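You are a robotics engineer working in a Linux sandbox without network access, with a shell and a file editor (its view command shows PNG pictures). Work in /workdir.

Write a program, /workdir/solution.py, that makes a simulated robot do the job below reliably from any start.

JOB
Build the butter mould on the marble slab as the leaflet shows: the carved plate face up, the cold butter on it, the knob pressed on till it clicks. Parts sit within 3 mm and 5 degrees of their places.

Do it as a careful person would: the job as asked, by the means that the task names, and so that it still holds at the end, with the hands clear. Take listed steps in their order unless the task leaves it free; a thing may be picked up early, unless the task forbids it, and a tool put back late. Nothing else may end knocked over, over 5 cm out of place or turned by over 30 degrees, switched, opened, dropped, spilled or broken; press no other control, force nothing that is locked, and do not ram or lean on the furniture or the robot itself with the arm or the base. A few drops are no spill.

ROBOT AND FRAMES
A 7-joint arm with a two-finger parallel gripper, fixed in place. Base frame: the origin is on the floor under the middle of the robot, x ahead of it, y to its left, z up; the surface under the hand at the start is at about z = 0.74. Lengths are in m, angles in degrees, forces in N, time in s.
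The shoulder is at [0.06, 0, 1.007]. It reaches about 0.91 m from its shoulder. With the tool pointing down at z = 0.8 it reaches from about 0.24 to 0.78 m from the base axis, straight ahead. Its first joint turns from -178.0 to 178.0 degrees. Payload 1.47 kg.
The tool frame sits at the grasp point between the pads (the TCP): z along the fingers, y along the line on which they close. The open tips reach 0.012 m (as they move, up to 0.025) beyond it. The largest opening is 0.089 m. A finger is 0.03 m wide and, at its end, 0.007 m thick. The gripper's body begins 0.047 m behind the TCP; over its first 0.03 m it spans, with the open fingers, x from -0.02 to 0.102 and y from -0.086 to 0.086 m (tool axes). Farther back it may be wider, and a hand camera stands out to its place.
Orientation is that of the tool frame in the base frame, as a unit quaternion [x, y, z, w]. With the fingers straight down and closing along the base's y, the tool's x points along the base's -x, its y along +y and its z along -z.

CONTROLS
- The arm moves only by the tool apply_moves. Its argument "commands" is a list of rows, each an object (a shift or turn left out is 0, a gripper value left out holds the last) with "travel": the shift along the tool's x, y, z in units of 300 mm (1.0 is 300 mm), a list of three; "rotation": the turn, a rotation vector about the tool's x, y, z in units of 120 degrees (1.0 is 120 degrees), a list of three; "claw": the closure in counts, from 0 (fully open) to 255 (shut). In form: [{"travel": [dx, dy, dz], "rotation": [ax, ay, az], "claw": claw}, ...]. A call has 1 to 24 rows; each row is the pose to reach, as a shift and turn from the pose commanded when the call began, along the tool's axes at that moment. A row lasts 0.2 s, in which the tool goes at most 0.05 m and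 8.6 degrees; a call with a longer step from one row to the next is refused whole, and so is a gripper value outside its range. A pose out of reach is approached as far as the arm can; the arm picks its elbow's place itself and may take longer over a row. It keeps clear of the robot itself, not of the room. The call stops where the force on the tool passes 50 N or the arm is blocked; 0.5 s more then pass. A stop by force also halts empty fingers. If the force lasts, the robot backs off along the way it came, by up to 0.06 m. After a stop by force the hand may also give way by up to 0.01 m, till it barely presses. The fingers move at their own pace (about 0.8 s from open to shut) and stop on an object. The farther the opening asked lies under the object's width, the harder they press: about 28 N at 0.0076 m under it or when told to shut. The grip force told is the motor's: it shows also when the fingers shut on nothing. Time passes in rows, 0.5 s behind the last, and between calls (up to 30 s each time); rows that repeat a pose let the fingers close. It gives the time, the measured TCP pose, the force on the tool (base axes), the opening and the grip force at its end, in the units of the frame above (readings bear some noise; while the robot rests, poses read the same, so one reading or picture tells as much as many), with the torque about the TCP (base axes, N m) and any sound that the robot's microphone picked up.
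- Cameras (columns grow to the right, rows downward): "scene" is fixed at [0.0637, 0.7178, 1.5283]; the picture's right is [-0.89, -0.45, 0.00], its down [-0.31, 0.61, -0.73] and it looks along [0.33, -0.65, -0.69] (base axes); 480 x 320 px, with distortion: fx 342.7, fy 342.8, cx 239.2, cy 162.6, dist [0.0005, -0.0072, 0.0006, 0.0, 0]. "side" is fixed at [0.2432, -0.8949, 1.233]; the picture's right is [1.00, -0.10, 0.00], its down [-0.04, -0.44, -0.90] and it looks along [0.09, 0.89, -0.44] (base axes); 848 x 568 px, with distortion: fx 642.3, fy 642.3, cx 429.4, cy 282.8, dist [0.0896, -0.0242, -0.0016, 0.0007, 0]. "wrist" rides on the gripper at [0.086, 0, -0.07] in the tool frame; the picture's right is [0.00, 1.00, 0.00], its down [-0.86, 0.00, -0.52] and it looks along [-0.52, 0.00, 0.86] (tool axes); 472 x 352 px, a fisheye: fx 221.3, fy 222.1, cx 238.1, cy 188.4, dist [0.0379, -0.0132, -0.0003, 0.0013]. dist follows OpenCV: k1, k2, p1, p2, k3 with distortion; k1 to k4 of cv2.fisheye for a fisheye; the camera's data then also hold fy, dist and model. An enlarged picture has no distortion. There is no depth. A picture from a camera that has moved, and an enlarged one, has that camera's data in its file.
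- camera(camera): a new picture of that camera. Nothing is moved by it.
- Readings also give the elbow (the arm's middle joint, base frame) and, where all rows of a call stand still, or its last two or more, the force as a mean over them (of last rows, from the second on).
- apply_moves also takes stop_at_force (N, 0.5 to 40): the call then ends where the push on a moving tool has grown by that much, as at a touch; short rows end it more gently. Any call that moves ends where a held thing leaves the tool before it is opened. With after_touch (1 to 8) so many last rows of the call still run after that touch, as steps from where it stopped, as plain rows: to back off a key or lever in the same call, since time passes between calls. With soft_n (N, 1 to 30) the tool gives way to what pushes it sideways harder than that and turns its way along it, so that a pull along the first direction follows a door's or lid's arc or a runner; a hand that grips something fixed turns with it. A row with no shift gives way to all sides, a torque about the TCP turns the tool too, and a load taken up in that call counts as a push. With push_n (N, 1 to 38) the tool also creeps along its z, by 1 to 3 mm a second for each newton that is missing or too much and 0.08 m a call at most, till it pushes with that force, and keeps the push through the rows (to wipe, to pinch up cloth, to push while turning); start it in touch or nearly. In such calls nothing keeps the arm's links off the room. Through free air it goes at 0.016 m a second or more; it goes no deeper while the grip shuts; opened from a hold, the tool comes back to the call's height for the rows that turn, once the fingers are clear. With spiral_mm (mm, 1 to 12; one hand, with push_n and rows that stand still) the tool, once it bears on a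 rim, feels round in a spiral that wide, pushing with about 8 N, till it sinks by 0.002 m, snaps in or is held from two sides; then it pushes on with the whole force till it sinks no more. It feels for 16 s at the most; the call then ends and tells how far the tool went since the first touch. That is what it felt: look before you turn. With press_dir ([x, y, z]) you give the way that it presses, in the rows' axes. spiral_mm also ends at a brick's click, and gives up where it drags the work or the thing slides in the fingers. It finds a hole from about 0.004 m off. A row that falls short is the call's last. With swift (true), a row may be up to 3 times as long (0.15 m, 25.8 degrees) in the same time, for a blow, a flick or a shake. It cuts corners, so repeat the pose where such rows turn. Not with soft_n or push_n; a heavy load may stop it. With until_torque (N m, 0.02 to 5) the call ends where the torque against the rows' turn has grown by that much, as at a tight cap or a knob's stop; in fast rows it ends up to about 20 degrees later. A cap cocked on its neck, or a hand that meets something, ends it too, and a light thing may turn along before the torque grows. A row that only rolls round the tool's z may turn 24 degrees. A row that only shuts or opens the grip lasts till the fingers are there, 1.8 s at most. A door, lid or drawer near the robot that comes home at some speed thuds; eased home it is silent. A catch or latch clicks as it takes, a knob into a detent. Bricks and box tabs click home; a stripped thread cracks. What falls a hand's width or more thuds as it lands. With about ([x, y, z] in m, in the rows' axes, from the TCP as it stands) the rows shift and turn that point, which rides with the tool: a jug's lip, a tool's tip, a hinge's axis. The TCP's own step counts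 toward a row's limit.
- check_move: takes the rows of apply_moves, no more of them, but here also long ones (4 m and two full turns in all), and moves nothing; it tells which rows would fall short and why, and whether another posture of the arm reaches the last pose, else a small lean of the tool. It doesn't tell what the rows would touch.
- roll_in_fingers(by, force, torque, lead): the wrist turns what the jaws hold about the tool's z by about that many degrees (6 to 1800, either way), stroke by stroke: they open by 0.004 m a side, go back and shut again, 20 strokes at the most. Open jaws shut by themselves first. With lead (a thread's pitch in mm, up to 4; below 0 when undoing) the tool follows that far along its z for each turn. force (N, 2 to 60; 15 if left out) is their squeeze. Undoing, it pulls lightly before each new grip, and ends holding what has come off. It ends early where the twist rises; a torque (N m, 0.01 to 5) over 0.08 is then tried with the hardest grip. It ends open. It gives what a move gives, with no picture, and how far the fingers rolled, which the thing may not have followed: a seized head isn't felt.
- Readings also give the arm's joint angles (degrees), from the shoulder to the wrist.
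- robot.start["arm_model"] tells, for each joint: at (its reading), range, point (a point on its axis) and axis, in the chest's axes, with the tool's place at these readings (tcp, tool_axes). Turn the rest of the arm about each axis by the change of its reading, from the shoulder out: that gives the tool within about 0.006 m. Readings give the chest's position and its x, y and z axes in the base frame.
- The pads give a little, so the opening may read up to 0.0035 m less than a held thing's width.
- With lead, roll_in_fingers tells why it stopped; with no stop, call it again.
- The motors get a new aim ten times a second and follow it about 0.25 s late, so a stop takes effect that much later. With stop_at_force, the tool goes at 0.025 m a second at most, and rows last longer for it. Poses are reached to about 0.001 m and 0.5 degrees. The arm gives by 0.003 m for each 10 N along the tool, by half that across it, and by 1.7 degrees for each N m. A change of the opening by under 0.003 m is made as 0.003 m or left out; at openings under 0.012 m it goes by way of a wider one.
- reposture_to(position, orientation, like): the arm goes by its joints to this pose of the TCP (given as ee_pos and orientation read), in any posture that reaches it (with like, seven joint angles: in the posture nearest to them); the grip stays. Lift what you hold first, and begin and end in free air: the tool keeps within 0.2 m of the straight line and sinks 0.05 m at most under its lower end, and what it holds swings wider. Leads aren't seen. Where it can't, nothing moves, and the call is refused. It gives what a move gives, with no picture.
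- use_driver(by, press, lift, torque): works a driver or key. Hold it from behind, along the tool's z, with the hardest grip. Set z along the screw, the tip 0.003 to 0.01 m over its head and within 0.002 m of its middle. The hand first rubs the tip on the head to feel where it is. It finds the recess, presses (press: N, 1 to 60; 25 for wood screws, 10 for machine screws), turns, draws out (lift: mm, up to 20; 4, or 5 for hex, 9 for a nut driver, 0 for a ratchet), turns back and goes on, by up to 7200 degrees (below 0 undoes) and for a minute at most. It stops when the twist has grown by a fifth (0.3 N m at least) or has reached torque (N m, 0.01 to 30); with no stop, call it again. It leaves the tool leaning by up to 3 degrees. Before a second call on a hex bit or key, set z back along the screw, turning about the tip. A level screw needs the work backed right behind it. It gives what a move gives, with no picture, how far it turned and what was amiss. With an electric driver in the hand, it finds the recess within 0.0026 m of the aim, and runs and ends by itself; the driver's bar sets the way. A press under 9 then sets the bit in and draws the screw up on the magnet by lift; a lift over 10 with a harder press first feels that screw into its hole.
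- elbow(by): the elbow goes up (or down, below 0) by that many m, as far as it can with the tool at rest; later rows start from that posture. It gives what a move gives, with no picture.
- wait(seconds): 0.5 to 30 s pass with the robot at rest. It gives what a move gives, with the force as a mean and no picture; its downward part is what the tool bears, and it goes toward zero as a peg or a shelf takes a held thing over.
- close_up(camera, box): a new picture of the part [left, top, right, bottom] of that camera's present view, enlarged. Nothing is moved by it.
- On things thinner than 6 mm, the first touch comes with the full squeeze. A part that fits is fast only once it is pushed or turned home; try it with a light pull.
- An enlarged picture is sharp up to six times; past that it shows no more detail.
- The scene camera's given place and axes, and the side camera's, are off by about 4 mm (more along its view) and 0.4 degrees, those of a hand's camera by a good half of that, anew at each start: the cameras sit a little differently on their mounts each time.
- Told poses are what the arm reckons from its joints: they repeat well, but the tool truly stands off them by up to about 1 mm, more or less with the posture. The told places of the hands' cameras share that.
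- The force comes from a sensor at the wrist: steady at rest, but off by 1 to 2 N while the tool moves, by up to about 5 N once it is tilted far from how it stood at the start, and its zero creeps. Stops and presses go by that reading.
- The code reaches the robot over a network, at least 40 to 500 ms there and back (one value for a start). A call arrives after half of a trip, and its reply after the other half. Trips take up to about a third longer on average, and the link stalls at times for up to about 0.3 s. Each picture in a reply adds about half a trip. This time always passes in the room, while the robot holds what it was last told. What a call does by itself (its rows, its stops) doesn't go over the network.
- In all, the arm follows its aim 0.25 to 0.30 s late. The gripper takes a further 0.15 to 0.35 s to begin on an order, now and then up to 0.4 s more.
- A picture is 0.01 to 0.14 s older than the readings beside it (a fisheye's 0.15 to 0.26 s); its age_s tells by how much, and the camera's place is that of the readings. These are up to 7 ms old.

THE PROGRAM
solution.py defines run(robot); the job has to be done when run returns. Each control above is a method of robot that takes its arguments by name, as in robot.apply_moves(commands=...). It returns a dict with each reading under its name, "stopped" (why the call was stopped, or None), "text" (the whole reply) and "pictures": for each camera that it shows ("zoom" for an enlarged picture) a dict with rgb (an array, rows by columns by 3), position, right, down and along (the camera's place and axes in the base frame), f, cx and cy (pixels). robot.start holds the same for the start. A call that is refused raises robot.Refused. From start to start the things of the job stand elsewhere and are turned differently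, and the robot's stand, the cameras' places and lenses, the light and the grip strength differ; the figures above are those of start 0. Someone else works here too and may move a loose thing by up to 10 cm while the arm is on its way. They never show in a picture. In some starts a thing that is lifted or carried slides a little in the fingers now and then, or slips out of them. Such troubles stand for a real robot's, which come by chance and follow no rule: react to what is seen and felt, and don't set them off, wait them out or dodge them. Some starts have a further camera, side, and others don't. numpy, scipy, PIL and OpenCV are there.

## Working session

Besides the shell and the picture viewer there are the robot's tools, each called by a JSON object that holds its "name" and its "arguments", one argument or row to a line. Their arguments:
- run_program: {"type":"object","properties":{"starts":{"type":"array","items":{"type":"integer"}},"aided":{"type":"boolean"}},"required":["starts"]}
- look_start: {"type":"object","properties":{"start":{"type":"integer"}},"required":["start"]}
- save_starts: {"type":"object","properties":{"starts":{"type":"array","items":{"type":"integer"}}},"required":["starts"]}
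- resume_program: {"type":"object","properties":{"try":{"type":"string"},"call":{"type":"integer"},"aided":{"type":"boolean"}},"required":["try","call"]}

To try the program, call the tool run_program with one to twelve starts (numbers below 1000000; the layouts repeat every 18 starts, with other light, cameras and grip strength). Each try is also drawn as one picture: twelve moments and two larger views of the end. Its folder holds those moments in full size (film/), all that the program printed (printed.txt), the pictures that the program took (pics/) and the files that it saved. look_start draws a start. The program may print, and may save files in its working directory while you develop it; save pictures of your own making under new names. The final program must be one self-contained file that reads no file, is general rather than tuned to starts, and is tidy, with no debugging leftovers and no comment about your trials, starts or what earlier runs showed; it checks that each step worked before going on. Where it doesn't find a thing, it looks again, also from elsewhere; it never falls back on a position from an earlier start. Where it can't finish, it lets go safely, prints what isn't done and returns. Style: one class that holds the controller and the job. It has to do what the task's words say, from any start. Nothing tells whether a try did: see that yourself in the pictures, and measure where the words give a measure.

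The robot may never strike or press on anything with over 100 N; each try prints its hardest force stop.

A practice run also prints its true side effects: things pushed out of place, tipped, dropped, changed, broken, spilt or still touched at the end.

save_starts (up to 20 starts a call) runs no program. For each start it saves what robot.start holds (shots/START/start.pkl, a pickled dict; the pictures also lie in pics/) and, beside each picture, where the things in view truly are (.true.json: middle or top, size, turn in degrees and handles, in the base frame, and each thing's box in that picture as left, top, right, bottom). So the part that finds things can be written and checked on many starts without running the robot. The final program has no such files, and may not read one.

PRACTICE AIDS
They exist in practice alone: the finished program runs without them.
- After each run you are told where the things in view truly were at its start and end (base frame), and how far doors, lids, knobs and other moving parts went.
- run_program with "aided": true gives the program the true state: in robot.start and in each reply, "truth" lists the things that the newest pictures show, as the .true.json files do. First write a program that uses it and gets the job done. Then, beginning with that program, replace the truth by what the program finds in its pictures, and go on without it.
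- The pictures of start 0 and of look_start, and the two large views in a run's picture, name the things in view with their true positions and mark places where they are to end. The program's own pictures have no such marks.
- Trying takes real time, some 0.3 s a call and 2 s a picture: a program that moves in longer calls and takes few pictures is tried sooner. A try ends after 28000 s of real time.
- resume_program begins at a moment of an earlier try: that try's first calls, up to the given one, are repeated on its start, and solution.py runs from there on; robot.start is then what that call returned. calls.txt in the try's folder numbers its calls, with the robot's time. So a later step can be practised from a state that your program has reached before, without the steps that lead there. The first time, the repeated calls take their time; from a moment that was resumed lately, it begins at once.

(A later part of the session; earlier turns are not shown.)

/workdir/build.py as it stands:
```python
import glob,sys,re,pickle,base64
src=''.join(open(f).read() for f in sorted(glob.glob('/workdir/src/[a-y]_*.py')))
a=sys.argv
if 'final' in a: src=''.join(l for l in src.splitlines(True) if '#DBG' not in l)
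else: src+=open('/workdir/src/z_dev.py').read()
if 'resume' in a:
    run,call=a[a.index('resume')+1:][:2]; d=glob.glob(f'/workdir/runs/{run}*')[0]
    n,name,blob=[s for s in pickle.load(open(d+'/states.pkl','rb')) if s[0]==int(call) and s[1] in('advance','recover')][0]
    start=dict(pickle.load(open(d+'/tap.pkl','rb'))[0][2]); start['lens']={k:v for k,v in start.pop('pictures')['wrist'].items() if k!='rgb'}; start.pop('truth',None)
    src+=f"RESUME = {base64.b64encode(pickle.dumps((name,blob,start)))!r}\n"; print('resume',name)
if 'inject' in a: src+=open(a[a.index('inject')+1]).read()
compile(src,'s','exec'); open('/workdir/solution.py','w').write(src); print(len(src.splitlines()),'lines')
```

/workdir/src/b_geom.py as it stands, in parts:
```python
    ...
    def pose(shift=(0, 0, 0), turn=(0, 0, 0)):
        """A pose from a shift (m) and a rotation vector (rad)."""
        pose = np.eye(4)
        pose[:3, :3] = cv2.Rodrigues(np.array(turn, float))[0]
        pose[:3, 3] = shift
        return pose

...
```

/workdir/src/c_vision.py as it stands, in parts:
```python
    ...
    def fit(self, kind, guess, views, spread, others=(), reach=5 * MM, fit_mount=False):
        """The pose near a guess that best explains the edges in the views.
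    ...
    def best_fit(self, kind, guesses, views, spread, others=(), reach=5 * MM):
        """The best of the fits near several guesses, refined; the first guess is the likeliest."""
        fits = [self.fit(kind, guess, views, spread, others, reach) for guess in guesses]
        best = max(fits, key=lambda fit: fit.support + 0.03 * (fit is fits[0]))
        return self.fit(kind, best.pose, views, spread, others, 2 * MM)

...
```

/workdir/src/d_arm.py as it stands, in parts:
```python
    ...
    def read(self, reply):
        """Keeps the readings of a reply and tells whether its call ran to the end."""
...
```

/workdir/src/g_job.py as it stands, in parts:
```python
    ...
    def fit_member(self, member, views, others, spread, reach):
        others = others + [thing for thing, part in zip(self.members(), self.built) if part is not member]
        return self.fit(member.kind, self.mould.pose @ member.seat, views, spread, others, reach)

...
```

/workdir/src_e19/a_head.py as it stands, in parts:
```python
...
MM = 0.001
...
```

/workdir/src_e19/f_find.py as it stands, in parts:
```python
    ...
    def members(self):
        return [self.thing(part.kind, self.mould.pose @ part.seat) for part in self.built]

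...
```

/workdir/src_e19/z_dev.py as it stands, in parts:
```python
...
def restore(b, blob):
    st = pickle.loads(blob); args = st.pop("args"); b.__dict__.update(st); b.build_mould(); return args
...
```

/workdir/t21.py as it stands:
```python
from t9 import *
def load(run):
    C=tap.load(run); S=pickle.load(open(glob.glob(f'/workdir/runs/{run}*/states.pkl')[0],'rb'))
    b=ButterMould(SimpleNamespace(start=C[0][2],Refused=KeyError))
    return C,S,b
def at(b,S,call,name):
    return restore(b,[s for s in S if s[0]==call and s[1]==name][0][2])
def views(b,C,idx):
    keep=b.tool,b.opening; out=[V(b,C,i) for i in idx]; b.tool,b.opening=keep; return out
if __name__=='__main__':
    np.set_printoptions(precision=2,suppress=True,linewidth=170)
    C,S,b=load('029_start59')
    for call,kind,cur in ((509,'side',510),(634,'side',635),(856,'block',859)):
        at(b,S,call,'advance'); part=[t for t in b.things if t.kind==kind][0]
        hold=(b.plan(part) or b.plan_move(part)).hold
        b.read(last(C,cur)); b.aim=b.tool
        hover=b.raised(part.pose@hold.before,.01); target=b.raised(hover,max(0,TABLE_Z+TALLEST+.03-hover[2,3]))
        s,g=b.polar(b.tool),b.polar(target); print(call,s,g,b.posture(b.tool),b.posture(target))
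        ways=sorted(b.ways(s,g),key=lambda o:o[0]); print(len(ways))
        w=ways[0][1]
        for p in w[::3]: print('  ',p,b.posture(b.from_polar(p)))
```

{"name": "run_program", "arguments": {
  "starts": [200,201,202,203,204,205,206,207,208,209,210,211]
}}

```text
start 200: the program ran to its end; ended at 724 s after 399 calls; force stops 0; side effects: none; picture: runs/043_start200/film.png
truly, at the start (base frame, m): marble slab middle [0.529, -0.078, 0.761], turned 1.0 degrees; grooved side middle [0.486, 0.152, 0.773], turned 48.0 degrees; end board middle [0.599, 0.105, 0.773], turned -93.0 degrees; brass staple middle [0.551, -0.228, 0.752], turned 72.0 degrees; grooved side middle [0.439, 0.324, 0.773], turned 134.0 degrees; end board middle [0.575, 0.029, 0.773], turned -85.0 degrees; brass staple middle [0.654, -0.346, 0.752], turned -125.0 degrees; carved plate middle [0.445, -0.333, 0.746], turned 30.0 degrees; cold butter middle [0.411, -0.55, 0.766], turned 46.0 degrees; pressing block middle [0.544, -0.338, 0.756], turned -89.0 degrees; wooden knob middle [0.363, -0.231, 0.757], turned 168.0 degrees
truly, at the end (base frame, m): marble slab middle [0.529, -0.078, 0.761], turned 1.0 degrees; grooved side middle [0.529, -0.043, 0.797], turned 1.0 degrees; end board middle [0.589, -0.077, 0.797], turned -179.0 degrees; brass staple middle [0.608, -0.076, 0.826], turned 1.0 degrees; grooved side middle [0.53, -0.113, 0.797], turned -179.0 degrees; end board middle [0.471, -0.078, 0.797], turned -179.0 degrees; brass staple middle [0.452, -0.078, 0.826], turned -179.0 degrees; carved plate middle [0.529, -0.078, 0.77], turned -179.0 degrees; cold butter middle [0.528, -0.079, 0.797], turned -179.0 degrees; pressing block middle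 [0.531, -0.078, 0.834], turned 1.0 degrees; wooden knob middle [0.531, -0.078, 0.859], turned -161.0 degrees; leaflet middle [0.846, -0.01, 0.873], turned -83.0 degrees; staple rest middle [0.56, -0.46, 0.751], turned -90.0 degrees; butter tile middle [0.426, -0.478, 0.743], turned -87.0 degrees
Looking again: the plate is not where it was.
Looking again: the butter slipped out of the fingers.
Looking again: the end slipped out of the fingers.
The butter mould is built.

start 201: the program ran to its end; ended at 592 s after 347 calls; force stops 0; side effects: none; picture: runs/043_start201/film.png
truly, at the start (base frame, m): marble slab middle [0.446, 0.06, 0.761], turned 176.0 degrees; grooved side middle [0.332, 0.28, 0.773], turned 81.0 degrees; end board middle [0.563, 0.308, 0.773], turned -70.0 degrees; brass staple middle [0.41, -0.171, 0.752], turned -59.0 degrees; grooved side middle [0.577, 0.403, 0.773], turned 175.0 degrees; end board middle [0.458, 0.203, 0.773], turned -70.0 degrees; brass staple middle [0.343, -0.388, 0.756], turned -105.0 degrees; carved plate middle [0.31, -0.126, 0.746], turned 89.0 degrees; cold butter middle [0.669, -0.318, 0.761], turned 86.0 degrees; pressing block middle [0.538, -0.347, 0.756], turned 101.0 degrees; wooden knob middle [0.278, -0.237, 0.757], turned 69.0 degrees
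truly, at the end (base frame, m): marble slab middle [0.446, 0.06, 0.761], turned 176.0 degrees; grooved side middle [0.449, 0.095, 0.797], turned -4.0 degrees; end board middle [0.506, 0.056, 0.797], turned 176.0 degrees; brass staple middle [0.369, 0.065, 0.826], turned -4.0 degrees; grooved side middle [0.444, 0.025, 0.797], turned 176.0 degrees; end board middle [0.387, 0.064, 0.797], turned -4.0 degrees; brass staple middle [0.524, 0.055, 0.826], turned -4.0 degrees; carved plate middle [0.446, 0.06, 0.77], turned 175.0 degrees; cold butter middle [0.446, 0.06, 0.797], turned 176.0 degrees; pressing block middle [0.446, 0.061, 0.834], turned 176.0 degrees; wooden knob middle [0.446, 0.061, 0.859], turned 125.0 degrees; leaflet middle [0.768, 0.017, 0.873], turned -77.0 degrees
Looking again: the staple slipped out of the fingers.
The butter mould is built.

start 202: the program ran to its end; ended at 690 s after 444 calls; force stops 0; side effects: none; picture: runs/043_start202/film.png
truly, at the start (base frame, m): marble slab middle [0.463, 0.092, 0.761], turned -16.0 degrees; grooved side middle [0.426, 0.353, 0.773], turned -86.0 degrees; end board middle [0.63, 0.251, 0.773], turned -61.0 degrees; brass staple middle [0.642, -0.114, 0.752], turned -3.0 degrees; grooved side middle [0.338, 0.326, 0.773], turned -107.0 degrees; end board middle [0.51, 0.297, 0.773], turned -102.0 degrees; brass staple middle [0.552, -0.426, 0.752], turned -61.0 degrees; carved plate middle [0.393, -0.115, 0.746], turned -62.0 degrees; cold butter middle [0.3, -0.355, 0.765], turned 92.0 degrees; pressing block middle [0.517, -0.16, 0.756], turned -40.0 degrees; wooden knob middle [0.687, -0.345, 0.757], turned 109.0 degrees
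truly, at the end (base frame, m): marble slab middle [0.463, 0.092, 0.761], turned -16.0 degrees; grooved side middle [0.473, 0.125, 0.797], turned -16.0 degrees; end board middle [0.407, 0.108, 0.797], turned -16.0 degrees; brass staple middle [0.389, 0.114, 0.826], turned -17.0 degrees; grooved side middle [0.454, 0.059, 0.797], turned 164.0 degrees; end board middle [0.521, 0.076, 0.797], turned 164.0 degrees; brass staple middle [0.539, 0.071, 0.826], turned -16.0 degrees; carved plate middle [0.463, 0.092, 0.77], turned -16.0 degrees; cold butter middle [0.463, 0.092, 0.797], turned 164.0 degrees; pressing block middle [0.464, 0.092, 0.834], turned -17.0 degrees; wooden knob middle [0.464, 0.092, 0.859], turned 152.0 degrees; leaflet middle [0.791, -0.035, 0.873], turned -89.0 degrees
Looking again: the plate is not where it was.
The butter mould is built.

start 203: the program ran to its end; ended at 544 s after 342 calls; force stops 0; side effects: none; picture: runs/043_start203/film.png
truly, at the start (base frame, m): marble slab middle [0.55, 0.002, 0.761], turned -111.0 degrees; grooved side middle [0.367, 0.014, 0.773], turned 97.0 degrees; end board middle [0.589, 0.299, 0.773], turned -83.0 degrees; brass staple middle [0.473, -0.49, 0.756], turned -175.0 degrees; grooved side middle [0.431, 0.216, 0.773], turned 20.0 degrees; end board middle [0.591, 0.194, 0.773], turned -101.0 degrees; brass staple middle [0.676, -0.298, 0.752], turned 99.0 degrees; carved plate middle [0.477, -0.278, 0.746], turned 41.0 degrees; cold butter middle [0.351, -0.453, 0.761], turned 88.0 degrees; pressing block middle [0.756, -0.376, 0.756], turned -178.0 degrees; wooden knob middle [0.607, -0.202, 0.757], turned -143.0 degrees
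truly, at the end (base frame, m): marble slab middle [0.55, 0.002, 0.761], turned -111.0 degrees; grooved side middle [0.517, 0.014, 0.797], turned 69.0 degrees; end board middle [0.529, -0.053, 0.797], turned -110.0 degrees; brass staple middle [0.577, 0.076, 0.826], turned -111.0 degrees; grooved side middle [0.583, -0.01, 0.797], turned -111.0 degrees; end board middle [0.57, 0.058, 0.797], turned -111.0 degrees; brass staple middle [0.522, -0.071, 0.826], turned 70.0 degrees; carved plate middle [0.549, 0.002, 0.77], turned 69.0 degrees; cold butter middle [0.55, 0.003, 0.797], turned 70.0 degrees; pressing block middle [0.55, 0.002, 0.834], turned -111.0 degrees; wooden knob middle [0.55, 0.002, 0.859], turned -134.0 degrees; leaflet middle [0.871, -0.103, 0.873], turned -86.0 degrees; staple rest middle [0.56, -0.41, 0.751], turned -90.0 degrees
Looking again: the plate is not where it was.
The butter mould is built.

start 204: the program ran to its end; ended at 507 s after 291 calls; force stops 0; side effects: none; picture: runs/043_start204/film.png
truly, at the start (base frame, m): marble slab middle [0.514, -0.004, 0.761], turned 90.0 degrees; grooved side middle [0.547, 0.339, 0.773], turned 180.0 degrees; end board middle [0.475, 0.24, 0.773], turned -111.0 degrees; brass staple middle [0.344, -0.207, 0.752], turned 105.0 degrees; grooved side middle [0.342, 0.189, 0.773], turned 103.0 degrees; end board middle [0.467, 0.187, 0.773], turned -93.0 degrees; brass staple middle [0.637, -0.311, 0.752], turned 113.0 degrees; carved plate middle [0.525, -0.252, 0.746], turned -178.0 degrees; cold butter middle [0.35, -0.38, 0.766], turned 173.0 degrees; pressing block middle [0.36, -0.048, 0.756], turned -131.0 degrees; wooden knob middle [0.66, -0.14, 0.757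], turned -30.0 degrees
truly, at the end (base frame, m): marble slab middle [0.514, -0.004, 0.761], turned 90.0 degrees; grooved side middle [0.55, -0.003, 0.797], turned -89.0 degrees; end board middle [0.515, -0.063, 0.797], turned -89.0 degrees; brass staple middle [0.515, -0.081, 0.826], turned 91.0 degrees; grooved side middle [0.479, -0.004, 0.797], turned 91.0 degrees; end board middle [0.513, 0.055, 0.797], turned -89.0 degrees; brass staple middle [0.514, 0.074, 0.826], turned -90.0 degrees; carved plate middle [0.514, -0.004, 0.77], turned -90.0 degrees; cold butter middle [0.516, -0.005, 0.797], turned -90.0 degrees; pressing block middle [0.515, -0.004, 0.834], turned -89.0 degrees; wooden knob middle [0.515, -0.004, 0.859], turned 0.0 degrees; leaflet middle [0.825, -0.074, 0.873], turned -95.0 degrees; butter tile middle [0.403, -0.369, 0.743], turned -103.0 degrees; staple rest middle [0.51, -0.41, 0.751], turned -90.0 degrees
The butter mould is built.

start 205: the program ran to its end; ended at 551 s after 329 calls; force stops 0; side effects: none; picture: runs/043_start205/film.png
truly, at the start (base frame, m): marble slab middle [0.434, 0.1, 0.761], turned -20.0 degrees; grooved side middle [0.321, 0.317, 0.773], turned -57.0 degrees; end board middle [0.505, 0.412, 0.773], turned -101.0 degrees; brass staple middle [0.514, -0.279, 0.756], turned -147.0 degrees; grooved side middle [0.447, 0.363, 0.773], turned -90.0 degrees; end board middle [0.529, 0.313, 0.773], turned -60.0 degrees; brass staple middle [0.269, -0.189, 0.752], turned 27.0 degrees; carved plate middle [0.394, -0.125, 0.746], turned -104.0 degrees; cold butter middle [0.305, -0.349, 0.766], turned 68.0 degrees; pressing block middle [0.626, -0.223, 0.756], turned 67.0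 degrees; wooden knob middle [0.606, -0.075, 0.757], turned 177.0 degrees
truly, at the end (base frame, m): marble slab middle [0.434, 0.1, 0.761], turned -20.0 degrees; grooved side middle [0.448, 0.133, 0.797], turned -20.0 degrees; end board middle [0.491, 0.08, 0.797], turned 160.0 degrees; brass staple middle [0.508, 0.073, 0.826], turned -21.0 degrees; grooved side middle [0.423, 0.067, 0.797], turned 159.0 degrees; end board middle [0.379, 0.12, 0.797], turned -20.0 degrees; brass staple middle [0.362, 0.127, 0.826], turned 159.0 degrees; carved plate middle [0.435, 0.1, 0.77], turned -20.0 degrees; cold butter middle [0.434, 0.101, 0.797], turned 160.0 degrees; pressing block middle [0.437, 0.101, 0.834], turned 160.0 degrees; wooden knob middle [0.437, 0.101, 0.859], turned -173.0 degrees; butter tile middle [0.359, -0.282, 0.743], turned -94.0 degrees; leaflet middle [0.751, 0.227, 0.873], turned -86.0 degrees; staple rest middle [0.465, -0.296, 0.751], turned -105.0 degrees
Looking again: the block is not where it was.
The butter mould is built.

start 206: the program ran to its end; ended at 461 s after 291 calls; force stops 0; side effects: none; picture: runs/043_start206/film.png
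truly, at the start (base frame, m): marble slab middle [0.472, 0.066, 0.761], turned -169.0 degrees; grooved side middle [0.392, 0.374, 0.773], turned -107.0 degrees; end board middle [0.6, 0.348, 0.773], turned -88.0 degrees; brass staple middle [0.51, -0.214, 0.752], turned -149.0 degrees; grooved side middle [0.466, 0.295, 0.773], turned -91.0 degrees; end board middle [0.523, 0.2, 0.773], turned -89.0 degrees; brass staple middle [0.545, -0.084, 0.752], turned -127.0 degrees; carved plate middle [0.61, -0.321, 0.746], turned -95.0 degrees; cold butter middle [0.305, -0.169, 0.761], turned -90.0 degrees; pressing block middle [0.429, -0.102, 0.756], turned 8.0 degrees; wooden knob middle [0.422, -0.505, 0.757], turned 174.0 degrees; butter tile middle [0.39, -0.37, 0.743], turned -90.0 degrees; staple rest middle [0.51, -0.36, 0.751], turned -90.0 degrees
truly, at the end (base frame, m): marble slab middle [0.472, 0.066, 0.761], turned -169.0 degrees; grooved side middle [0.479, 0.032, 0.797], turned -169.0 degrees; end board middle [0.414, 0.056, 0.797], turned -169.0 degrees; brass staple middle [0.396, 0.052, 0.826], turned -169.0 degrees; grooved side middle [0.466, 0.101, 0.797], turned 11.0 degrees; end board middle [0.531, 0.077, 0.797], turned -169.0 degrees; brass staple middle [0.549, 0.081, 0.826], turned -169.0 degrees; carved plate middle [0.473, 0.066, 0.77], turned 11.0 degrees; cold butter middle [0.472, 0.066, 0.797], turned 11.0 degrees; pressing block middle [0.472, 0.067, 0.834], turned 11.0 degrees; wooden knob middle [0.472, 0.067, 0.859], turned -115.0 degrees; leaflet middle [0.807, -0.071, 0.873], turned -91.0 degrees; staple rest middle [0.51, -0.36, 0.751], turned -90.0 degrees
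The butter mould is built.

start 207: the program ran to its end; ended at 587 s after 309 calls; force stops 0; side effects: none; picture: runs/043_start207/film.png
truly, at the start (base frame, m): marble slab middle [0.381, 0.091, 0.761], turned -84.0 degrees; grooved side middle [0.48, 0.465, 0.773], turned 77.0 degrees; end board middle [0.568, 0.427, 0.773], turned -68.0 degrees; brass staple middle [0.698, -0.274, 0.752], turned 136.0 degrees; grooved side middle [0.658, 0.367, 0.773], turned 89.0 degrees; end board middle [0.514, 0.295, 0.773], turned -86.0 degrees; brass staple middle [0.43, -0.38, 0.752], turned -47.0 degrees; carved plate middle [0.603, -0.066, 0.746], turned -165.0 degrees; cold butter middle [0.315, -0.285, 0.765], turned -175.0 degrees; pressing block middle [0.537, 0.185, 0.756], turned -114.0 degrees; wooden knob middle [0.403, -0.175, 0.757], turned -177.0 degrees; staple rest middle [0.51, -0.26, 0.751], turned -90.0 degrees; butter tile middle [0.389, -0.3, 0.743], turned -89.0 degrees
truly, at the end (base frame, m): marble slab middle [0.381, 0.091, 0.761], turned -84.0 degrees; grooved side middle [0.415, 0.095, 0.797], turned -84.0 degrees; end board middle [0.375, 0.151, 0.797], turned -84.0 degrees; brass staple middle [0.388, 0.014, 0.826], turned 95.0 degrees; grooved side middle [0.346, 0.088, 0.797], turned 96.0 degrees; end board middle [0.387, 0.033, 0.797], turned -84.0 degrees; brass staple middle [0.372, 0.169, 0.826], turned 96.0 degrees; carved plate middle [0.381, 0.092, 0.77], turned -84.0 degrees; cold butter middle [0.382, 0.092, 0.797], turned -84.0 degrees; pressing block middle [0.381, 0.091, 0.834], turned -84.0 degrees; wooden knob middle [0.381, 0.091, 0.859], turned -142.0 degrees; staple rest middle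 [0.51, -0.26, 0.751], turned -90.0 degrees; butter tile middle [0.389, -0.3, 0.743], turned -89.0 degrees
The butter mould is built.

start 208: the program ran to its end; ended at 699 s after 338 calls; force stops 0; side effects: none; picture: runs/043_start208/film.png
truly, at the start (base frame, m): marble slab middle [0.591, -0.147, 0.761], turned -84.0 degrees; grooved side middle [0.419, 0.275, 0.773], turned 116.0 degrees; end board middle [0.718, 0.221, 0.773], turned -100.0 degrees; brass staple middle [0.666, -0.362, 0.752], turned -13.0 degrees; grooved side middle [0.515, 0.219, 0.773], turned -99.0 degrees; end board middle [0.585, 0.179, 0.773], turned -103.0 degrees; brass staple middle [0.556, -0.534, 0.752], turned 10.0 degrees; carved plate middle [0.375, -0.282, 0.746], turned -84.0 degrees; cold butter middle [0.421, -0.127, 0.761], turned 121.0 degrees; pressing block middle [0.357, -0.492, 0.756], turned -91.0 degrees; wooden knob middle [0.401, 0.034, 0.757], turned 165.0 degrees; butter tile middle [0.44, -0.42, 0.743], turned -90.0 degrees; staple rest middle [0.56, -0.41, 0.751], turned -90.0 degrees
truly, at the end (base frame, m): marble slab middle [0.591, -0.147, 0.761], turned -84.0 degrees; grooved side middle [0.556, -0.151, 0.797], turned 97.0 degrees; end board middle [0.584, -0.089, 0.797], turned -83.0 degrees; brass staple middle [0.6, -0.225, 0.826], turned 96.0 degrees; grooved side middle [0.626, -0.143, 0.797], turned -83.0 degrees; end board middle [0.598, -0.207, 0.797], turned -83.0 degrees; brass staple middle [0.582, -0.07, 0.826], turned 97.0 degrees; carved plate middle [0.592, -0.147, 0.77], turned -84.0 degrees; cold butter middle [0.592, -0.147, 0.797], turned 96.0 degrees; pressing block middle [0.592, -0.149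, 0.834], turned -83.0 degrees; wooden knob middle [0.592, -0.149, 0.859], turned 142.0 degrees; leaflet middle [0.861, -0.035, 0.873], turned -95.0 degrees; staple rest middle [0.56, -0.41, 0.751], turned -90.0 degrees; butter tile middle [0.44, -0.42, 0.743], turned -90.0 degrees
The butter mould is built.

start 209: the program ran to its end; ended at 876 s after 495 calls; force stops 0; side effects: none; picture: runs/043_start209/film.png
truly, at the start (base frame, m): marble slab middle [0.535, -0.033, 0.761], turned 85.0 degrees; grooved side middle [0.404, 0.099, 0.773], turned -85.0 degrees; end board middle [0.512, 0.239, 0.773], turned -60.0 degrees; brass staple middle [0.303, -0.38, 0.752], turned 121.0 degrees; grooved side middle [0.444, 0.367, 0.773], turned -143.0 degrees; end board middle [0.586, 0.177, 0.773], turned -104.0 degrees; brass staple middle [0.334, -0.112, 0.752], turned 57.0 degrees; carved plate middle [0.347, -0.261, 0.746], turned 70.0 degrees; cold butter middle [0.487, -0.533, 0.761], turned 14.0 degrees; pressing block middle [0.514, -0.263, 0.756], turned -61.0 degrees; wooden knob middle [0.621, -0.22, 0.757], turned -105.0 degrees; staple rest middle [0.51, -0.41, 0.751], turned -90.0 degrees; butter tile middle [0.39, -0.42, 0.743], turned -90.0 degrees; leaflet middle [0.811, -0.022, 0.873], turned -85.0 degrees
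truly, at the end (base frame, m): marble slab middle [0.535, -0.033, 0.761], turned 85.0 degrees; grooved side middle [0.569, -0.036, 0.797], turned -95.0 degrees; end board middle [0.54, 0.026, 0.797], turned -95.0 degrees; brass staple middle [0.527, -0.11, 0.826], turned 85.0 degrees; grooved side middle [0.499, -0.03, 0.797], turned 85.0 degrees; end board middle [0.529, -0.091, 0.797], turned -95.0 degrees; brass staple middle [0.541, 0.045, 0.826], turned 85.0 degrees; carved plate middle [0.534, -0.033, 0.77], turned 85.0 degrees; cold butter middle [0.536, -0.033, 0.797], turned 85.0 degrees; pressing block middle [0.535, -0.033, 0.834], turned -95.0 degrees; wooden knob middle [0.535, -0.033, 0.859], turned -81.0 degrees; leaflet middle [0.811, -0.022, 0.873], turned -85.0 degrees; staple rest middle [0.51, -0.41, 0.751], turned -90.0 degrees; butter tile middle [0.39, -0.42, 0.743], turned -90.0 degrees
Looking again: the end slipped out of the fingers.
Looking again: the end slipped out of the fingers.
Looking again: the end is not where it was.
Looking again: the end is not where it was.
Looking again: the end is not where it was.
The butter mould is built.

start 210: the program ran to its end; ended at 493 s after 297 calls; force stops 0; side effects: none; picture: runs/043_start210/film.png
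truly, at the start (base frame, m): marble slab middle [0.409, 0.113, 0.761], turned -120.0 degrees; grooved side middle [0.328, 0.4, 0.773], turned -127.0 degrees; end board middle [0.539, 0.435, 0.773], turned -56.0 degrees; brass staple middle [0.627, -0.151, 0.752], turned -66.0 degrees; grooved side middle [0.415, 0.38, 0.773], turned -90.0 degrees; end board middle [0.575, 0.341, 0.773], turned -63.0 degrees; brass staple middle [0.7, -0.246, 0.752], turned -8.0 degrees; carved plate middle [0.307, -0.126, 0.746], turned -144.0 degrees; cold butter middle [0.27, -0.331, 0.764], turned -63.0 degrees; pressing block middle [0.437, -0.13, 0.756], turned -110.0 degrees; wooden knob middle [0.543, -0.133, 0.757], turned -57.0 degrees; staple rest middle [0.46, -0.26, 0.751], turned -90.0 degrees; butter tile middle [0.34, -0.27, 0.743], turned -90.0 degrees; leaflet middle [0.737, 0.109, 0.873], turned -89.0 degrees
truly, at the end (base frame, m): marble slab middle [0.409, 0.113, 0.761], turned -120.0 degrees; grooved side middle [0.379, 0.131, 0.797], turned 60.0 degrees; end board middle [0.379, 0.062, 0.797], turned -120.0 degrees; brass staple middle [0.448, 0.18, 0.826], turned 60.0 degrees; grooved side middle [0.44, 0.095, 0.797], turned -120.0 degrees; end board middle [0.439, 0.164, 0.797], turned -120.0 degrees; brass staple middle [0.371, 0.046, 0.826], turned 60.0 degrees; carved plate middle [0.409, 0.114, 0.77], turned -120.0 degrees; cold butter middle [0.409, 0.112, 0.797], turned 60.0 degrees; pressing block middle [0.409, 0.113, 0.834], turned -120.0 degrees; wooden knob middle [0.409, 0.113, 0.859], turned -27.0 degrees; leaflet middle [0.737, 0.109, 0.873], turned -89.0 degrees; staple rest middle [0.46, -0.26, 0.751], turned -90.0 degrees; butter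 tile middle [0.34, -0.27, 0.743], turned -90.0 degrees
The butter mould is built.

start 211: the program ran to its end; ended at 498 s after 293 calls; force stops 0; side effects: none; picture: runs/043_start211/film.png
truly, at the start (base frame, m): marble slab middle [0.544, 0.106, 0.761], turned -166.0 degrees; grooved side middle [0.55, 0.393, 0.773], turned -52.0 degrees; end board middle [0.653, 0.308, 0.773], turned -127.0 degrees; brass staple middle [0.591, -0.065, 0.752], turned 110.0 degrees; grooved side middle [0.43, 0.325, 0.773], turned -68.0 degrees; end board middle [0.683, 0.253, 0.773], turned -84.0 degrees; brass staple middle [0.632, -0.259, 0.752], turned 1.0 degrees; carved plate middle [0.437, -0.126, 0.746], turned 168.0 degrees; cold butter middle [0.447, -0.282, 0.767], turned -12.0 degrees; pressing block middle [0.701, -0.198, 0.756], turned 86.0 degrees; wooden knob middle [0.582, -0.169, 0.757], turned -141.0 degrees; butter tile middle [0.492, -0.271, 0.743], turned -87.0 degrees
truly, at the end (base frame, m): marble slab middle [0.544, 0.106, 0.761], turned -166.0 degrees; grooved side middle [0.536, 0.14, 0.797], turned 15.0 degrees; end board middle [0.487, 0.092, 0.797], turned -166.0 degrees; brass staple middle [0.62, 0.126, 0.826], turned -166.0 degrees; grooved side middle [0.553, 0.073, 0.797], turned -166.0 degrees; end board middle [0.602, 0.122, 0.797], turned -166.0 degrees; brass staple middle [0.469, 0.087, 0.826], turned 13.0 degrees; carved plate middle [0.544, 0.106, 0.77], turned -166.0 degrees; cold butter middle [0.544, 0.106, 0.797], turned 15.0 degrees; pressing block middle [0.544, 0.107, 0.834], turned -166.0 degrees; wooden knob middle [0.544, 0.107, 0.859], turned -96.0 degrees; butter tile middle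 [0.492, -0.271, 0.743], turned -87.0 degrees; leaflet middle [0.913, 0.052, 0.873], turned -89.0 degrees
The butter mould is built.
```

View /workdir/runs/043_start205/film.png

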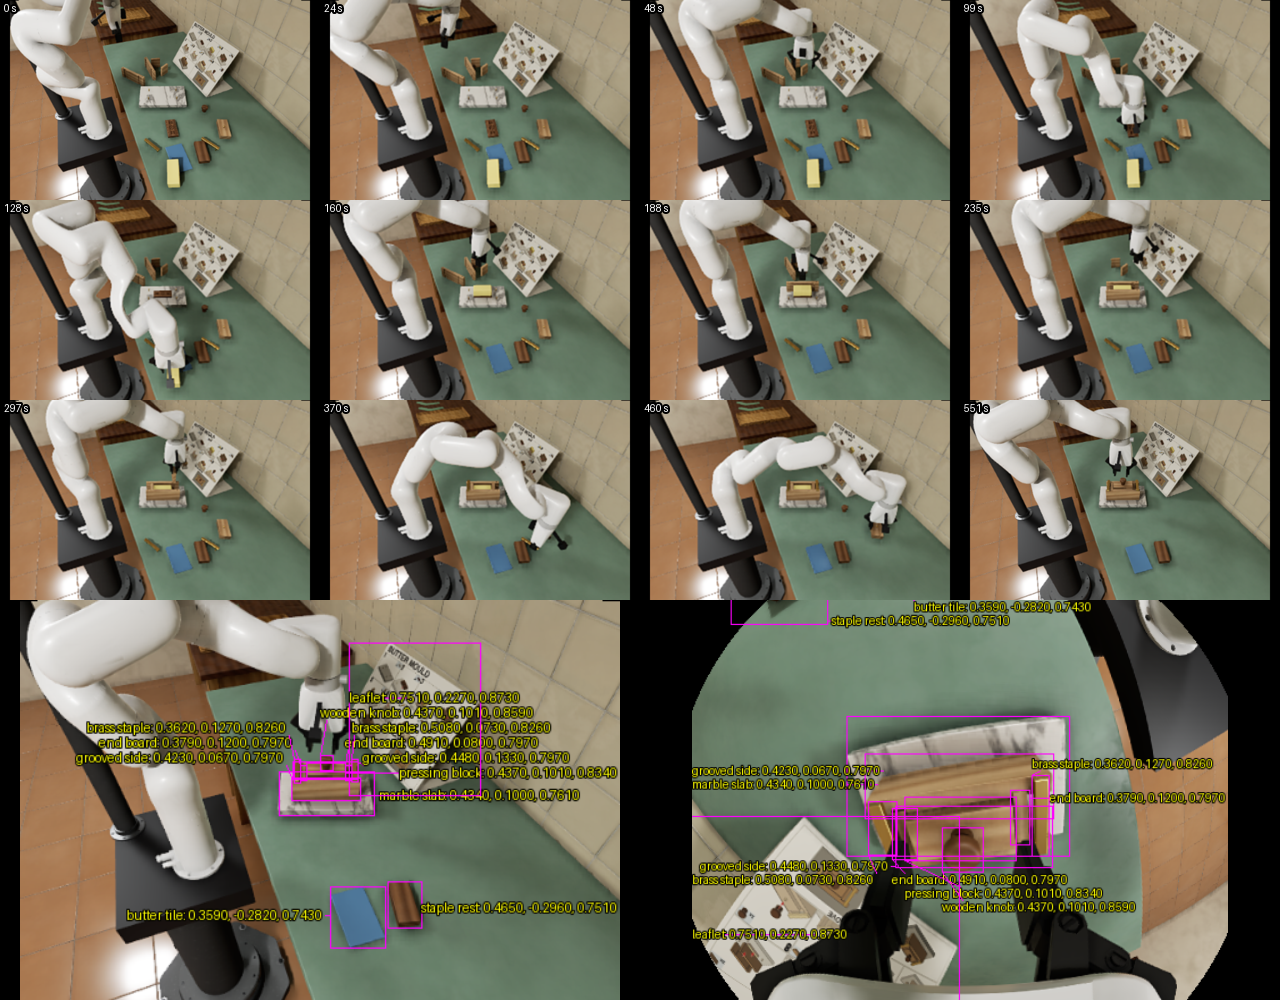

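```bash
cd /workdir && cat > t70.py <<'E'
import pickle,glob,sys,re,numpy as np
np.set_printoptions(precision=2,suppress=True,linewidth=200)
NOM={'grooved side':(0,35),'end board':(59.2,0),'brass staple':(78,0),'carved plate':(0,0),'cold butter':(0,0),'pressing block':(0,0),'wooden knob':(0,0)}
def offs(T,s):
    y=np.radians(s['yaw']); R=np.array([[np.cos(y),np.sin(y)],[-np.sin(y),np.cos(y)]])
    az=np.arctan2(s['centre'][1],s['centre'][0]-.06); A=np.array([[np.cos(az),np.sin(az)],[-np.sin(az),np.cos(az)]])
    out={}
    for k in NOM:
        P=[np.array(t['centre'][:2])-s['centre'][:2] for t in T if t['name']==k and t['centre'][2]>.765 and np.hypot(*(np.array(t['centre'][:2])-s['centre'][:2]))<.085]
        if len(P)==(2 if any(NOM[k]) else 1): out[k]=A@np.mean(P,0)*1000
    return out
rows={}
for pre in sys.argv[1:]:
  for d in sorted(glob.glob(f'runs/{pre}*')):
    C=pickle.load(open(d+'/tap.pkl','rb')); L=open(d+'/log.txt').read().split('\n')
    s=[t for c in C for t in c[2].get('truth',[]) if 'slab' in t['name']][0]
    def tr(i):
        while not C[i][2].get('truth'): i-=1
        return C[i][2]['truth']
    marks={}
    for l in L:
        w=l.split()
        if len(w)>2 and w[1]=='BUILT': marks[w[2]]=int(w[0])
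        if len(w)>2 and w[1]=='inspect' and w[2]=='knob': marks.setdefault('knobset',int(w[0]))
    line=d[5:]
    for m in ('plate','butter','side','end','staple','block','knobset','knob'):
        if m in marks:
            for k,v in offs(tr(marks[m]),s).items(): rows.setdefault((m,k),[]).append(v)
    for m in ('block','knobset','knob'):
        line+=f" {m} {offs(tr(marks[m]),s).get('pressing block')}"
    az=np.degrees(np.arctan2(s['centre'][1],s['centre'][0]-.06))
    print(line,round((s['yaw']-az)%180))
for k,v in rows.items(): print(k,len(v),np.mean(v,0),np.std(v,0))
E
python3 t70.py 039 040 041
```

```text
039_start108 block [0. 0.] knobset [0. 0.] knob [0.26 0.97] 65
039_start109 block [ 1.35 -0.41] knobset [ 1.35 -0.41] knob [ 1.35 -0.41] 64
039_start110 block [ 1.15 -0.82] knobset [0.99 0.16] knob [0.99 0.16] 10
039_start111 block [ 0.99 -0.15] knobset [0.15 0.99] knob [0.15 0.99] 167
039_start112 block [0. 0.] knobset [ 0.75 -1.2 ] knob [ 0.97 -0.22] 151
039_start113 block [0. 0.] knobset [ 1. -0.] knob [ 1. -0.] 69
039_start114 block [ 1.01 -0.99] knobset [ 1.01 -0.99] knob [ 1.01 -0.99] 91
039_start115 block [ 0.97 -0.26] knobset [ 0.97 -0.26] knob [0. 0.] 145
039_start116 block [ 0.99 -0.16] knobset [ 0.99 -0.16] knob [1.15 0.83] 2
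039_start117 block [0. 0.] knobset [-0.69  1.23] knob [-1.92  0.55] 80
039_start118 block [0. 0.] knobset [0.7  1.23] knob [0.96 0.27] 111
039_start119 block [0. 0.] knobset [1.   0.07] knob [0. 0.] 89
040_start120 block [0.31 0.95] knobset [0.31 0.95] knob [-0.95  0.31] 42
040_start121 block [ 0.98 -0.21] knobset [ 0.98 -0.21] knob [2.17 0.55] 2
040_start122 block [0. 1.] knobset [0. 1.] knob [0. 2.] 90
040_start123 block [-1.    0.09] knobset [0. 0.] knob [ 1.   -0.09] 71
040_start124 block [ 0.99 -0.13] knobset [ 0.99 -0.13] knob [2.12 0.72] 5
040_start125 block [ 1.  -0.1] knobset [ 1.  -0.1] knob [0. 0.] 167
040_start126 block [ 0.97 -0.26] knobset [ 0.97 -0.26] knob [ 0.97 -0.26] 65
040_start127 block [0. 0.] knobset [-0.88 -0.47] knob [-1.35  0.41] 64
040_start128 block [0.99 0.16] knobset [ 1.15 -0.82] knob [ 1.15 -0.82] 10
040_start129 block [ 0.99 -0.15] knobset [2.13 0.68] knob [0.15 0.99] 167
040_start130 block [-0.22 -0.97] knobset [ 0.75 -1.2 ] knob [ 0.97 -0.22] 151
040_start131 block [0. 0.] knobset [ 1. -0.] knob [ 1. -0.] 69
041_start132 block [ 1.01 -0.99] knobset [ 0.02 -2.  ] knob [ 1.02 -1.99] 91
041_start133 block [ 0.97 -0.26] knobset [ 0.97 -0.26] knob [1.22 0.71] 145
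041_start134 block [0.16 0.99] knobset [0.16 0.99] knob [0.16 0.99] 2
041_start135 block [0. 0.] knobset [0. 0.] knob [0.27 0.96] 80
041_start136 block [ 0.27 -0.96] knobset [ 1.23 -0.7 ] knob [ 0.27 -0.96] 111
041_start137 block [-1.   -0.07] knobset [-0.07  1.  ] knob [0. 0.] 89
041_start138 block [0. 0.] knobset [ 0.95 -0.31] knob [0. 0.] 42
041_start139 block [0. 0.] knobset [0. 0.] knob [0. 0.] 2
041_start140 block [-1. -1.] knobset [ 0. -1.] knob [0. 0.] 90
041_start141 block [-1.    0.09] knobset [0.09 1.  ] knob [1.09 0.9 ] 71
041_start142 block [0. 0.] knobset [ 0.99 -0.13] knob [ 0.99 -0.13] 5
041_start143 block [0. 0.] knobset [1.09 0.9 ] knob [1.09 0.9 ] 167
('plate', 'carved plate') 36 [0.08 0.14] [0.48 0.47]
('butter', 'carved plate') 36 [0.08 0.14] [0.48 0.47]
('butter', 'cold butter') 36 [-0.02  0.09] [0.47 0.81]
('side', 'grooved side') 36 [0.15 0.1 ] [0.44 0.49]
('side', 'carved plate') 36 [0.06 0.14] [0.45 0.47]
('side', 'cold butter') 36 [-0.03  0.06] [0.47 0.8 ]
('end', 'grooved side') 36 [0.09 0.05] [0.44 0.48]
('end', 'end board') 36 [-0.1  0.1] [0.64 0.49]
('end', 'carved plate') 36 [0.02 0.11] [0.41 0.39]
('end', 'cold butter') 36 [-0.06  0.09] [0.5  0.78]
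('staple', 'grooved side') 36 [0.1  0.05] [0.42 0.41]
('staple', 'end board') 36 [-0.04  0.1 ] [0.6  0.49]
('staple', 'brass staple') 36 [0.06 0.16] [0.59 0.57]
('staple', 'carved plate') 36 [0.05 0.12] [0.37 0.39]
('staple', 'cold butter') 36 [-0.03  0.09] [0.52 0.78]
('block', 'grooved side') 36 [0.12 0.04] [0.44 0.41]
('block', 'end board') 36 [-0.02  0.11] [0.61 0.46]
('block', 'brass staple') 36 [0.07 0.15] [0.58 0.57]
('block', 'carved plate') 36 [0.05 0.12] [0.37 0.39]
('block', 'cold butter') 36 [-0.01  0.09] [0.52 0.82]
('block', 'pressing block') 36 [ 0.3  -0.13] [0.66 0.48]
('knobset', 'grooved side') 36 [0.12 0.04] [0.44 0.41]
('knobset', 'end board') 36 [-0.01  0.12] [0.62 0.48]
('knobset', 'brass staple') 36 [0.08 0.15] [0.58 0.53]
('knobset', 'carved plate') 36 [0.05 0.12] [0.37 0.39]
('knobset', 'cold butter') 36 [0.04 0.13] [0.57 0.8 ]
('knobset', 'pressing block') 36 [ 0.61 -0.01] [0.61 0.76]
('knobset', 'wooden knob') 36 [0.66 0.19] [0.67 0.78]
('knob', 'grooved side') 36 [0.27 0.01] [0.41 0.4 ]
('knob', 'end board') 36 [0.19 0.11] [0.65 0.52]
('knob', 'brass staple') 36 [0.18 0.18] [0.58 0.54]
('knob', 'carved plate') 36 [0.1  0.12] [0.43 0.39]
('knob', 'cold butter') 36 [0.65 0.13] [0.7  0.79]
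('knob', 'pressing block') 36 [0.53 0.2 ] [0.83 0.72]
('knob', 'wooden knob') 36 [0.56 0.19] [0.86 0.72]
```

```bash
cd /workdir && python3 build.py >/dev/null && cat t9.py && cat > t71.py <<'E'
from t21 import *
import sys
np.set_printoptions(precision=2,suppress=True,linewidth=190)
R=[]
for d in sorted(sum([glob.glob(f'runs/{p}*') for p in sys.argv[1:]],[])):
    C,S,b=load(d[5:]); b.tied=1
    s=[s for s in S if s[1]=='review_mould'][-1]
    args=restore(b,s[2]); vs=views(b,C,args[0])
    b.mould.pose=b.best_fit("mould",[b.mould.pose],vs,(5,5,.3,.1,.1,3),b.things).pose
    T=[c[2]['truth'] for c in C if c[2].get('truth')][-1]
    tr={t['name']:np.array(t['centre'][:2])*1000 for t in T}
    slab=b.fit("slab",b.mould.pose,vs,(2,2,.3,.1,.1,1),b.things+b.members(),2*MM)
    out=[]
    for m in b.built[-2:]:
        f=b.fit_member(m,vs,b.things,(2,2,1,1,1,2),4*MM)
        out.append((f.pose-b.mould.pose)[:2,3]*1000)
    truth=tr['pressing block']-tr['marble slab']
    print(d[5:],'truth',truth,'block',out[0],'knob',out[1],'slab-mould',(slab.pose-b.mould.pose)[:2,3]*1000,'mould-true',b.mould.pose[:2,3]*1000-tr['marble slab'],flush=True)
    R.append(np.r_[truth,out[0],out[1],(slab.pose-b.mould.pose)[:2,3]*1000])
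R=np.array(R)
for n,e in (('block',R[:,2:4]),('knob',R[:,4:6]),('both',(R[:,2:4]+R[:,4:6])/2),('both-slab',(R[:,2:4]+R[:,4:6])/2-R[:,6:])): print(n,(e-R[:,:2]).mean(0),(e-R[:,:2]).std(0),e.std(0),np.hypot(*e.T).max())
E
OMP_NUM_THREADS=1 python3 t71.py 039 040 041
```

```text
from off import *
import tap,sys,re
def last(C,i):
    while 'ee_pos' not in C[i][2]: i-=1
    return C[i][2]
def mount(run,b):
    m=re.search(r'calibrated \d+ \[(.*?)\]',open(glob.glob(f'/workdir/runs/{run}*/log.txt')[0]).read())
    v=np.array(m.group(1).split(),float)*np.repeat([MM,DEG],3); b.mount_fix=b.pose(v[:3],v[3:])
def V(b,C,i): return view(b,list(C[i][2]['pictures'].values())[0],last(C,i))
if __name__=='__main__':
    ims=[]
    for run,groups in (('015_start56',[(60,),(62,),(68,69),(71,72),(79,80)]),('015_start57',[(70,),(72,),(79,80),(82,83),(94,95)])):
        C=tap.load(run); b=ButterMould(SimpleNamespace(start=C[0][2])); mount(run,b); V(b,C,next(i for i in range(1,20) if C[i][0]=="camera"))
        for g in groups:
            vs=[V(b,C,i) for i in g]; t=[t for t in C[g[0]][2]['truth'] if 'cold' in t['name']][0]; k,P=tpose(b,t); line=f"{run} {g} {t['tilt']} w={b.opening:.4f}"
            for size in ((99,47,42),(99,46,42),(99,45,42),(98,46,42)):
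                SIZE['butter']=size; b.models['butter']=b.build_model('butter')
                f=b.fit('butter',P,vs,(5,5,5,5,5,5),(),6*MM); f=b.fit('butter',f.pose,vs,(5,5,5,5,5,5),(),2*MM)
                c=b.apply(f.pose,(0,0,.021))-t['centre']; line+=f" | {f.support:.2f} {(b.tool[:3,:3].T@c*1000).round(1)}"
                if size==(99,47,42) and run.endswith('56'): ims.append((g,draw(b,vs[-1],[f])))
            print(line)
    tap.sheet(ims,cols=3,size=(500,560))
039_start108 truth [0. 1.] block [-0.18  0.49] knob [-0.11  0.63] slab-mould [-0.   -0.02] mould-true [-0.28 -0.11]
039_start109 truth [1. 1.] block [0.87 0.08] knob [0.82 0.19] slab-mould [-0.15 -0.14] mould-true [0.37 0.8 ]
039_start110 truth [1. 0.] block [0.29 0.65] knob [0.41 0.67] slab-mould [-0.15  0.13] mould-true [ 0.33 -0.46]
039_start111 truth [0. 1.] block [-0.36  0.51] knob [-0.26  0.49] slab-mould [-0.12 -0.08] mould-true [-0.32  0.47]
039_start112 truth [1. 0.] block [ 1.37 -0.33] knob [ 1.56 -0.31] slab-mould [-0.06 -0.01] mould-true [-0.47  0.38]
039_start113 truth [1. 0.] block [0.93 0.3 ] knob [0.91 0.34] slab-mould [-0.19  0.21] mould-true [-0.04 -0.41]
039_start114 truth [ 1. -1.] block [ 0.12 -1.1 ] knob [ 0.23 -1.09] slab-mould [-0.19  0.06] mould-true [ 0.47 -0.23]
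039_start115 truth [0. 0.] block [-0.41 -0.03] knob [-0.32 -0.06] slab-mould [0.04 0.04] mould-true [0.29 0.05]
039_start116 truth [1. 1.] block [0.22 0.43] knob [0.39 0.42] slab-mould [-0.2  0.1] mould-true [ 0.74 -0.04]
039_start117 truth [-2.  0.] block [-1.46 -0.17] knob [-1.17  0.06] slab-mould [-0.48 -0.08] mould-true [-1.53 -0.61]
039_start118 truth [1. 0.] block [0.08 0.11] knob [ 0.37 -0.09] slab-mould [-0.52  0.02] mould-true [1.54 0.77]
039_start119 truth [0. 0.] block [0.21 0.2 ] knob [0.37 0.18] slab-mould [0.   0.13] mould-true [-0.39  0.87]
040_start120 truth [-1.  0.] block [-1.02 -0.48] knob [-0.9  -0.34] slab-mould [ 0.22 -0.04] mould-true [0.04 0.48]
040_start121 truth [2. 1.] block [1.2 0.7] knob [1.3  0.76] slab-mould [-0.21 -0.23] mould-true [ 0.21 -0.11]
040_start122 truth [0. 2.] block [0.01 1.12] knob [-0.1   0.91] slab-mould [-0.07 -0.02] mould-true [0.03 0.6 ]
040_start123 truth [1. 0.] block [ 0.69 -0.04] knob [1.01 0.05] slab-mould [0.11 0.26] mould-true [-0.12  0.42]
040_start124 truth [2. 1.] block [1.2  0.25] knob [1.29 0.32] slab-mould [-0.07  0.01] mould-true [ 0.58 -0.69]
040_start125 truth [0. 0.] block [0.2  0.58] knob [0.28 0.64] slab-mould [-0.02 -0.05] mould-true [ 0.35 -0.68]
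040_start126 truth [1. 0.] block [0.64 0.18] knob [0.82 0.31] slab-mould [-0.   -0.04] mould-true [ 0.4  -0.45]
040_start127 truth [-1. -1.] block [-0.79 -1.48] knob [-0.72 -1.41] slab-mould [-0.23  0.07] mould-true [0.11 0.24]
040_start128 truth [ 1. -1.] block [ 0.59 -0.1 ] knob [ 0.74 -0.14] slab-mould [-0.08  0.04] mould-true [-0.5  -0.19]
040_start129 truth [0. 1.] block [0.32 0.76] knob [0.46 0.87] slab-mould [-0.22 -0.06] mould-true [-0.04  0.49]
040_start130 truth [1. 0.] block [ 0.33 -0.12] knob [ 0.47 -0.04] slab-mould [-0.34 -0.  ] mould-true [-0.39 -0.24]
040_start131 truth [1. 0.] block [1.1  0.05] knob [ 0.86 -0.03] slab-mould [ 0.12 -0.08] mould-true [-0.52  0.46]
041_start132 truth [ 1. -2.] block [ 0.73 -1.09] knob [ 0.75 -1.06] slab-mould [-0.2   0.32] mould-true [ 0.67 -0.97]
041_start133 truth [1. 1.] block [0.54 0.76] knob [0.74 0.84] slab-mould [ 0.03 -0.23] mould-true [0.62 0.85]
041_start134 truth [0. 1.] block [-0.67  0.79] knob [-0.56  0.8 ] slab-mould [-0.32 -0.12] mould-true [0.6 1.2]
041_start135 truth [0. 1.] block [-0.8   0.54] knob [-0.61  0.61] slab-mould [-0.62  0.15] mould-true [-0.41  0.28]
041_start136 truth [ 0. -1.] block [-0.06 -0.83] knob [ 0.12 -0.96] slab-mould [-0.1   0.79] mould-true [ 0.09 -0.31]
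041_start137 truth [0. 0.] block [-0.3   0.69] knob [-0.22  0.6 ] slab-mould [-0.04  0.2 ] mould-true [-0.43 -0.06]
041_start138 truth [0. 0.] block [-0.23 -0.45] knob [-0.02 -0.38] slab-mould [0.41 0.4 ] mould-true [-1.01  0.92]
041_start139 truth [0. 0.] block [-0.49  0.1 ] knob [-0.38  0.06] slab-mould [-0.12 -0.04] mould-true [ 0.36 -0.31]
041_start140 truth [0. 0.] block [-0.68  0.12] knob [-0.78 -0.09] slab-mould [-0.24  0.24] mould-true [0.15 0.17]
041_start141 truth [1. 1.] block [0.77 0.78] knob [0.88 0.71] slab-mould [-0.07  0.32] mould-true [ 0.03 -0.87]
041_start142 truth [1. 0.] block [ 1.09 -0.25] knob [ 1.22 -0.3 ] slab-mould [-0.16 -0.11] mould-true [0.23 0.12]
041_start143 truth [1. 1.] block [0.66 1.1 ] knob [0.54 1.16] slab-mould [-0.02 -0.06] mould-true [-0.36 -0.47]
block [-0.29 -0.09] [0.38 0.45] [0.69 0.6 ] 1.6762548803774975
knob [-0.18 -0.07] [0.39 0.44] [0.68 0.6 ] 1.58803131253591
both [-0.23 -0.08] [0.38 0.44] [0.68 0.6 ] 1.6301326013838684
both-slab [-0.12 -0.14] [0.39 0.43] [0.67 0.7 ] 1.7455887036350055
```

```bash
cd /workdir && ls runs/043_start205/pics | tail -12; ls runs/043_start205/pics | wc -l; cat runs/043_start205/pics/$(ls runs/043_start205/pics | grep json | tail -1); echo; tail -5 runs/043_start205/calls.txt; cat off.py | head -40; cat runs/043_start205/printed.txt
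```

```text
361_wrist.json
361_wrist.png
362_zoom.json
362_zoom.png
364_zoom.json
364_zoom.png
367_zoom.json
367_zoom.png
369_zoom.json
369_zoom.png
371_zoom.json
371_zoom.png
234
{"position": [0.3639, -0.0241, 1.0393], "right": [-0.8646, 0.5024, 0.0009], "down": [0.4299, 0.7389, 0.5189], "along": [0.2601, 0.449, -0.8549], "f": 418.8, "cx": 248.9, "cy": 274.6, "age_s": 0.215}
325 542.2 s close_up
326 546.2 s apply_moves
327 546.4 s close_up
328 550.4 s apply_moves
329 550.6 s close_up
import numpy as np, cv2, pickle, glob
from scipy.spatial.transform import Rotation
src=''.join(open(f).read() for f in sorted(glob.glob('/workdir/src/[a-z]_*.py')))
exec(compile(src,'all','exec'))
NAME={'marble slab':'slab','grooved side':'side','end board':'end','brass staple':'staple','carved plate':'plate','cold butter':'butter','pressing block':'block','wooden knob':'knob','leaflet':'leaflet','butter tile':'tile','staple rest':'rest'}
def mk(i=0):
    return ButterMould(SimpleNamespace(start=pickle.load(open(f'/workdir/shots/{i}/start.pkl','rb')),Refused=KeyError))
def view(b,pic,l):
    T=np.eye(4); T[:3,:3]=Rotation.from_quat(l['orientation']).as_matrix(); T[:3,3]=l['ee_pos']
    b.tool=T; b.opening=l['width']; return b.hand_view(pic) if getattr(b,'tied',0) else b.make_view(pic,(b.hand_view(pic),b.counter_colour)[1])
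def tpose(b,t):
    k=NAME[t['name']]; yaw=t['yaw']+(90 if k in('end','staple') else 0)
    return k,b.pose([*t['centre'][:2],t['centre'][2]-t['size'][2]/2],[0,0,np.radians(yaw)])
def draw(b,v,things,sc=1,others=()):
    im=cv2.resize(v.picture['rgb'][...,::-1].copy(),None,fx=sc,fy=sc,interpolation=cv2.INTER_CUBIC)
    for t in things:
        model=b.models[t.kind]; camera=b.camera_pose(v); pose=t.pose
        to_eye=b.unit(b.apply(np.linalg.inv(pose),camera[:3,3])-model.points)
        facing=np.stack([(model.first*to_eye).sum(1),(model.second*to_eye).sum(1)]); both=facing.min(0)>0
        middle=b.unit(model.first+model.second); g=b.unit(np.cross(model.tangents,to_eye)); g*=np.sign((g*middle).sum(1))[:,None]
        P=b.apply(pose,model.points+model.radii[:,None]*np.where(both[:,None],middle,g))
        w=np.where(both,model.crease,model.outline)*(facing.max(0)>0)
        u,ok=b.project(v,P); ok&=(w>0)&b.in_sight(v,P,[o for o in list(things)+list(others) if o is not t])&~b.hidden(P,camera[:3,3],pose,model.boxes,-.001)
        for p in u[ok]: cv2.circle(im,tuple(int(x) for x in ((p+.5)*sc-.5)*16),12,(255,0,255),-1,cv2.LINE_AA,4)
    return im
Looking again: the block is not where it was.
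The butter mould is built.
```

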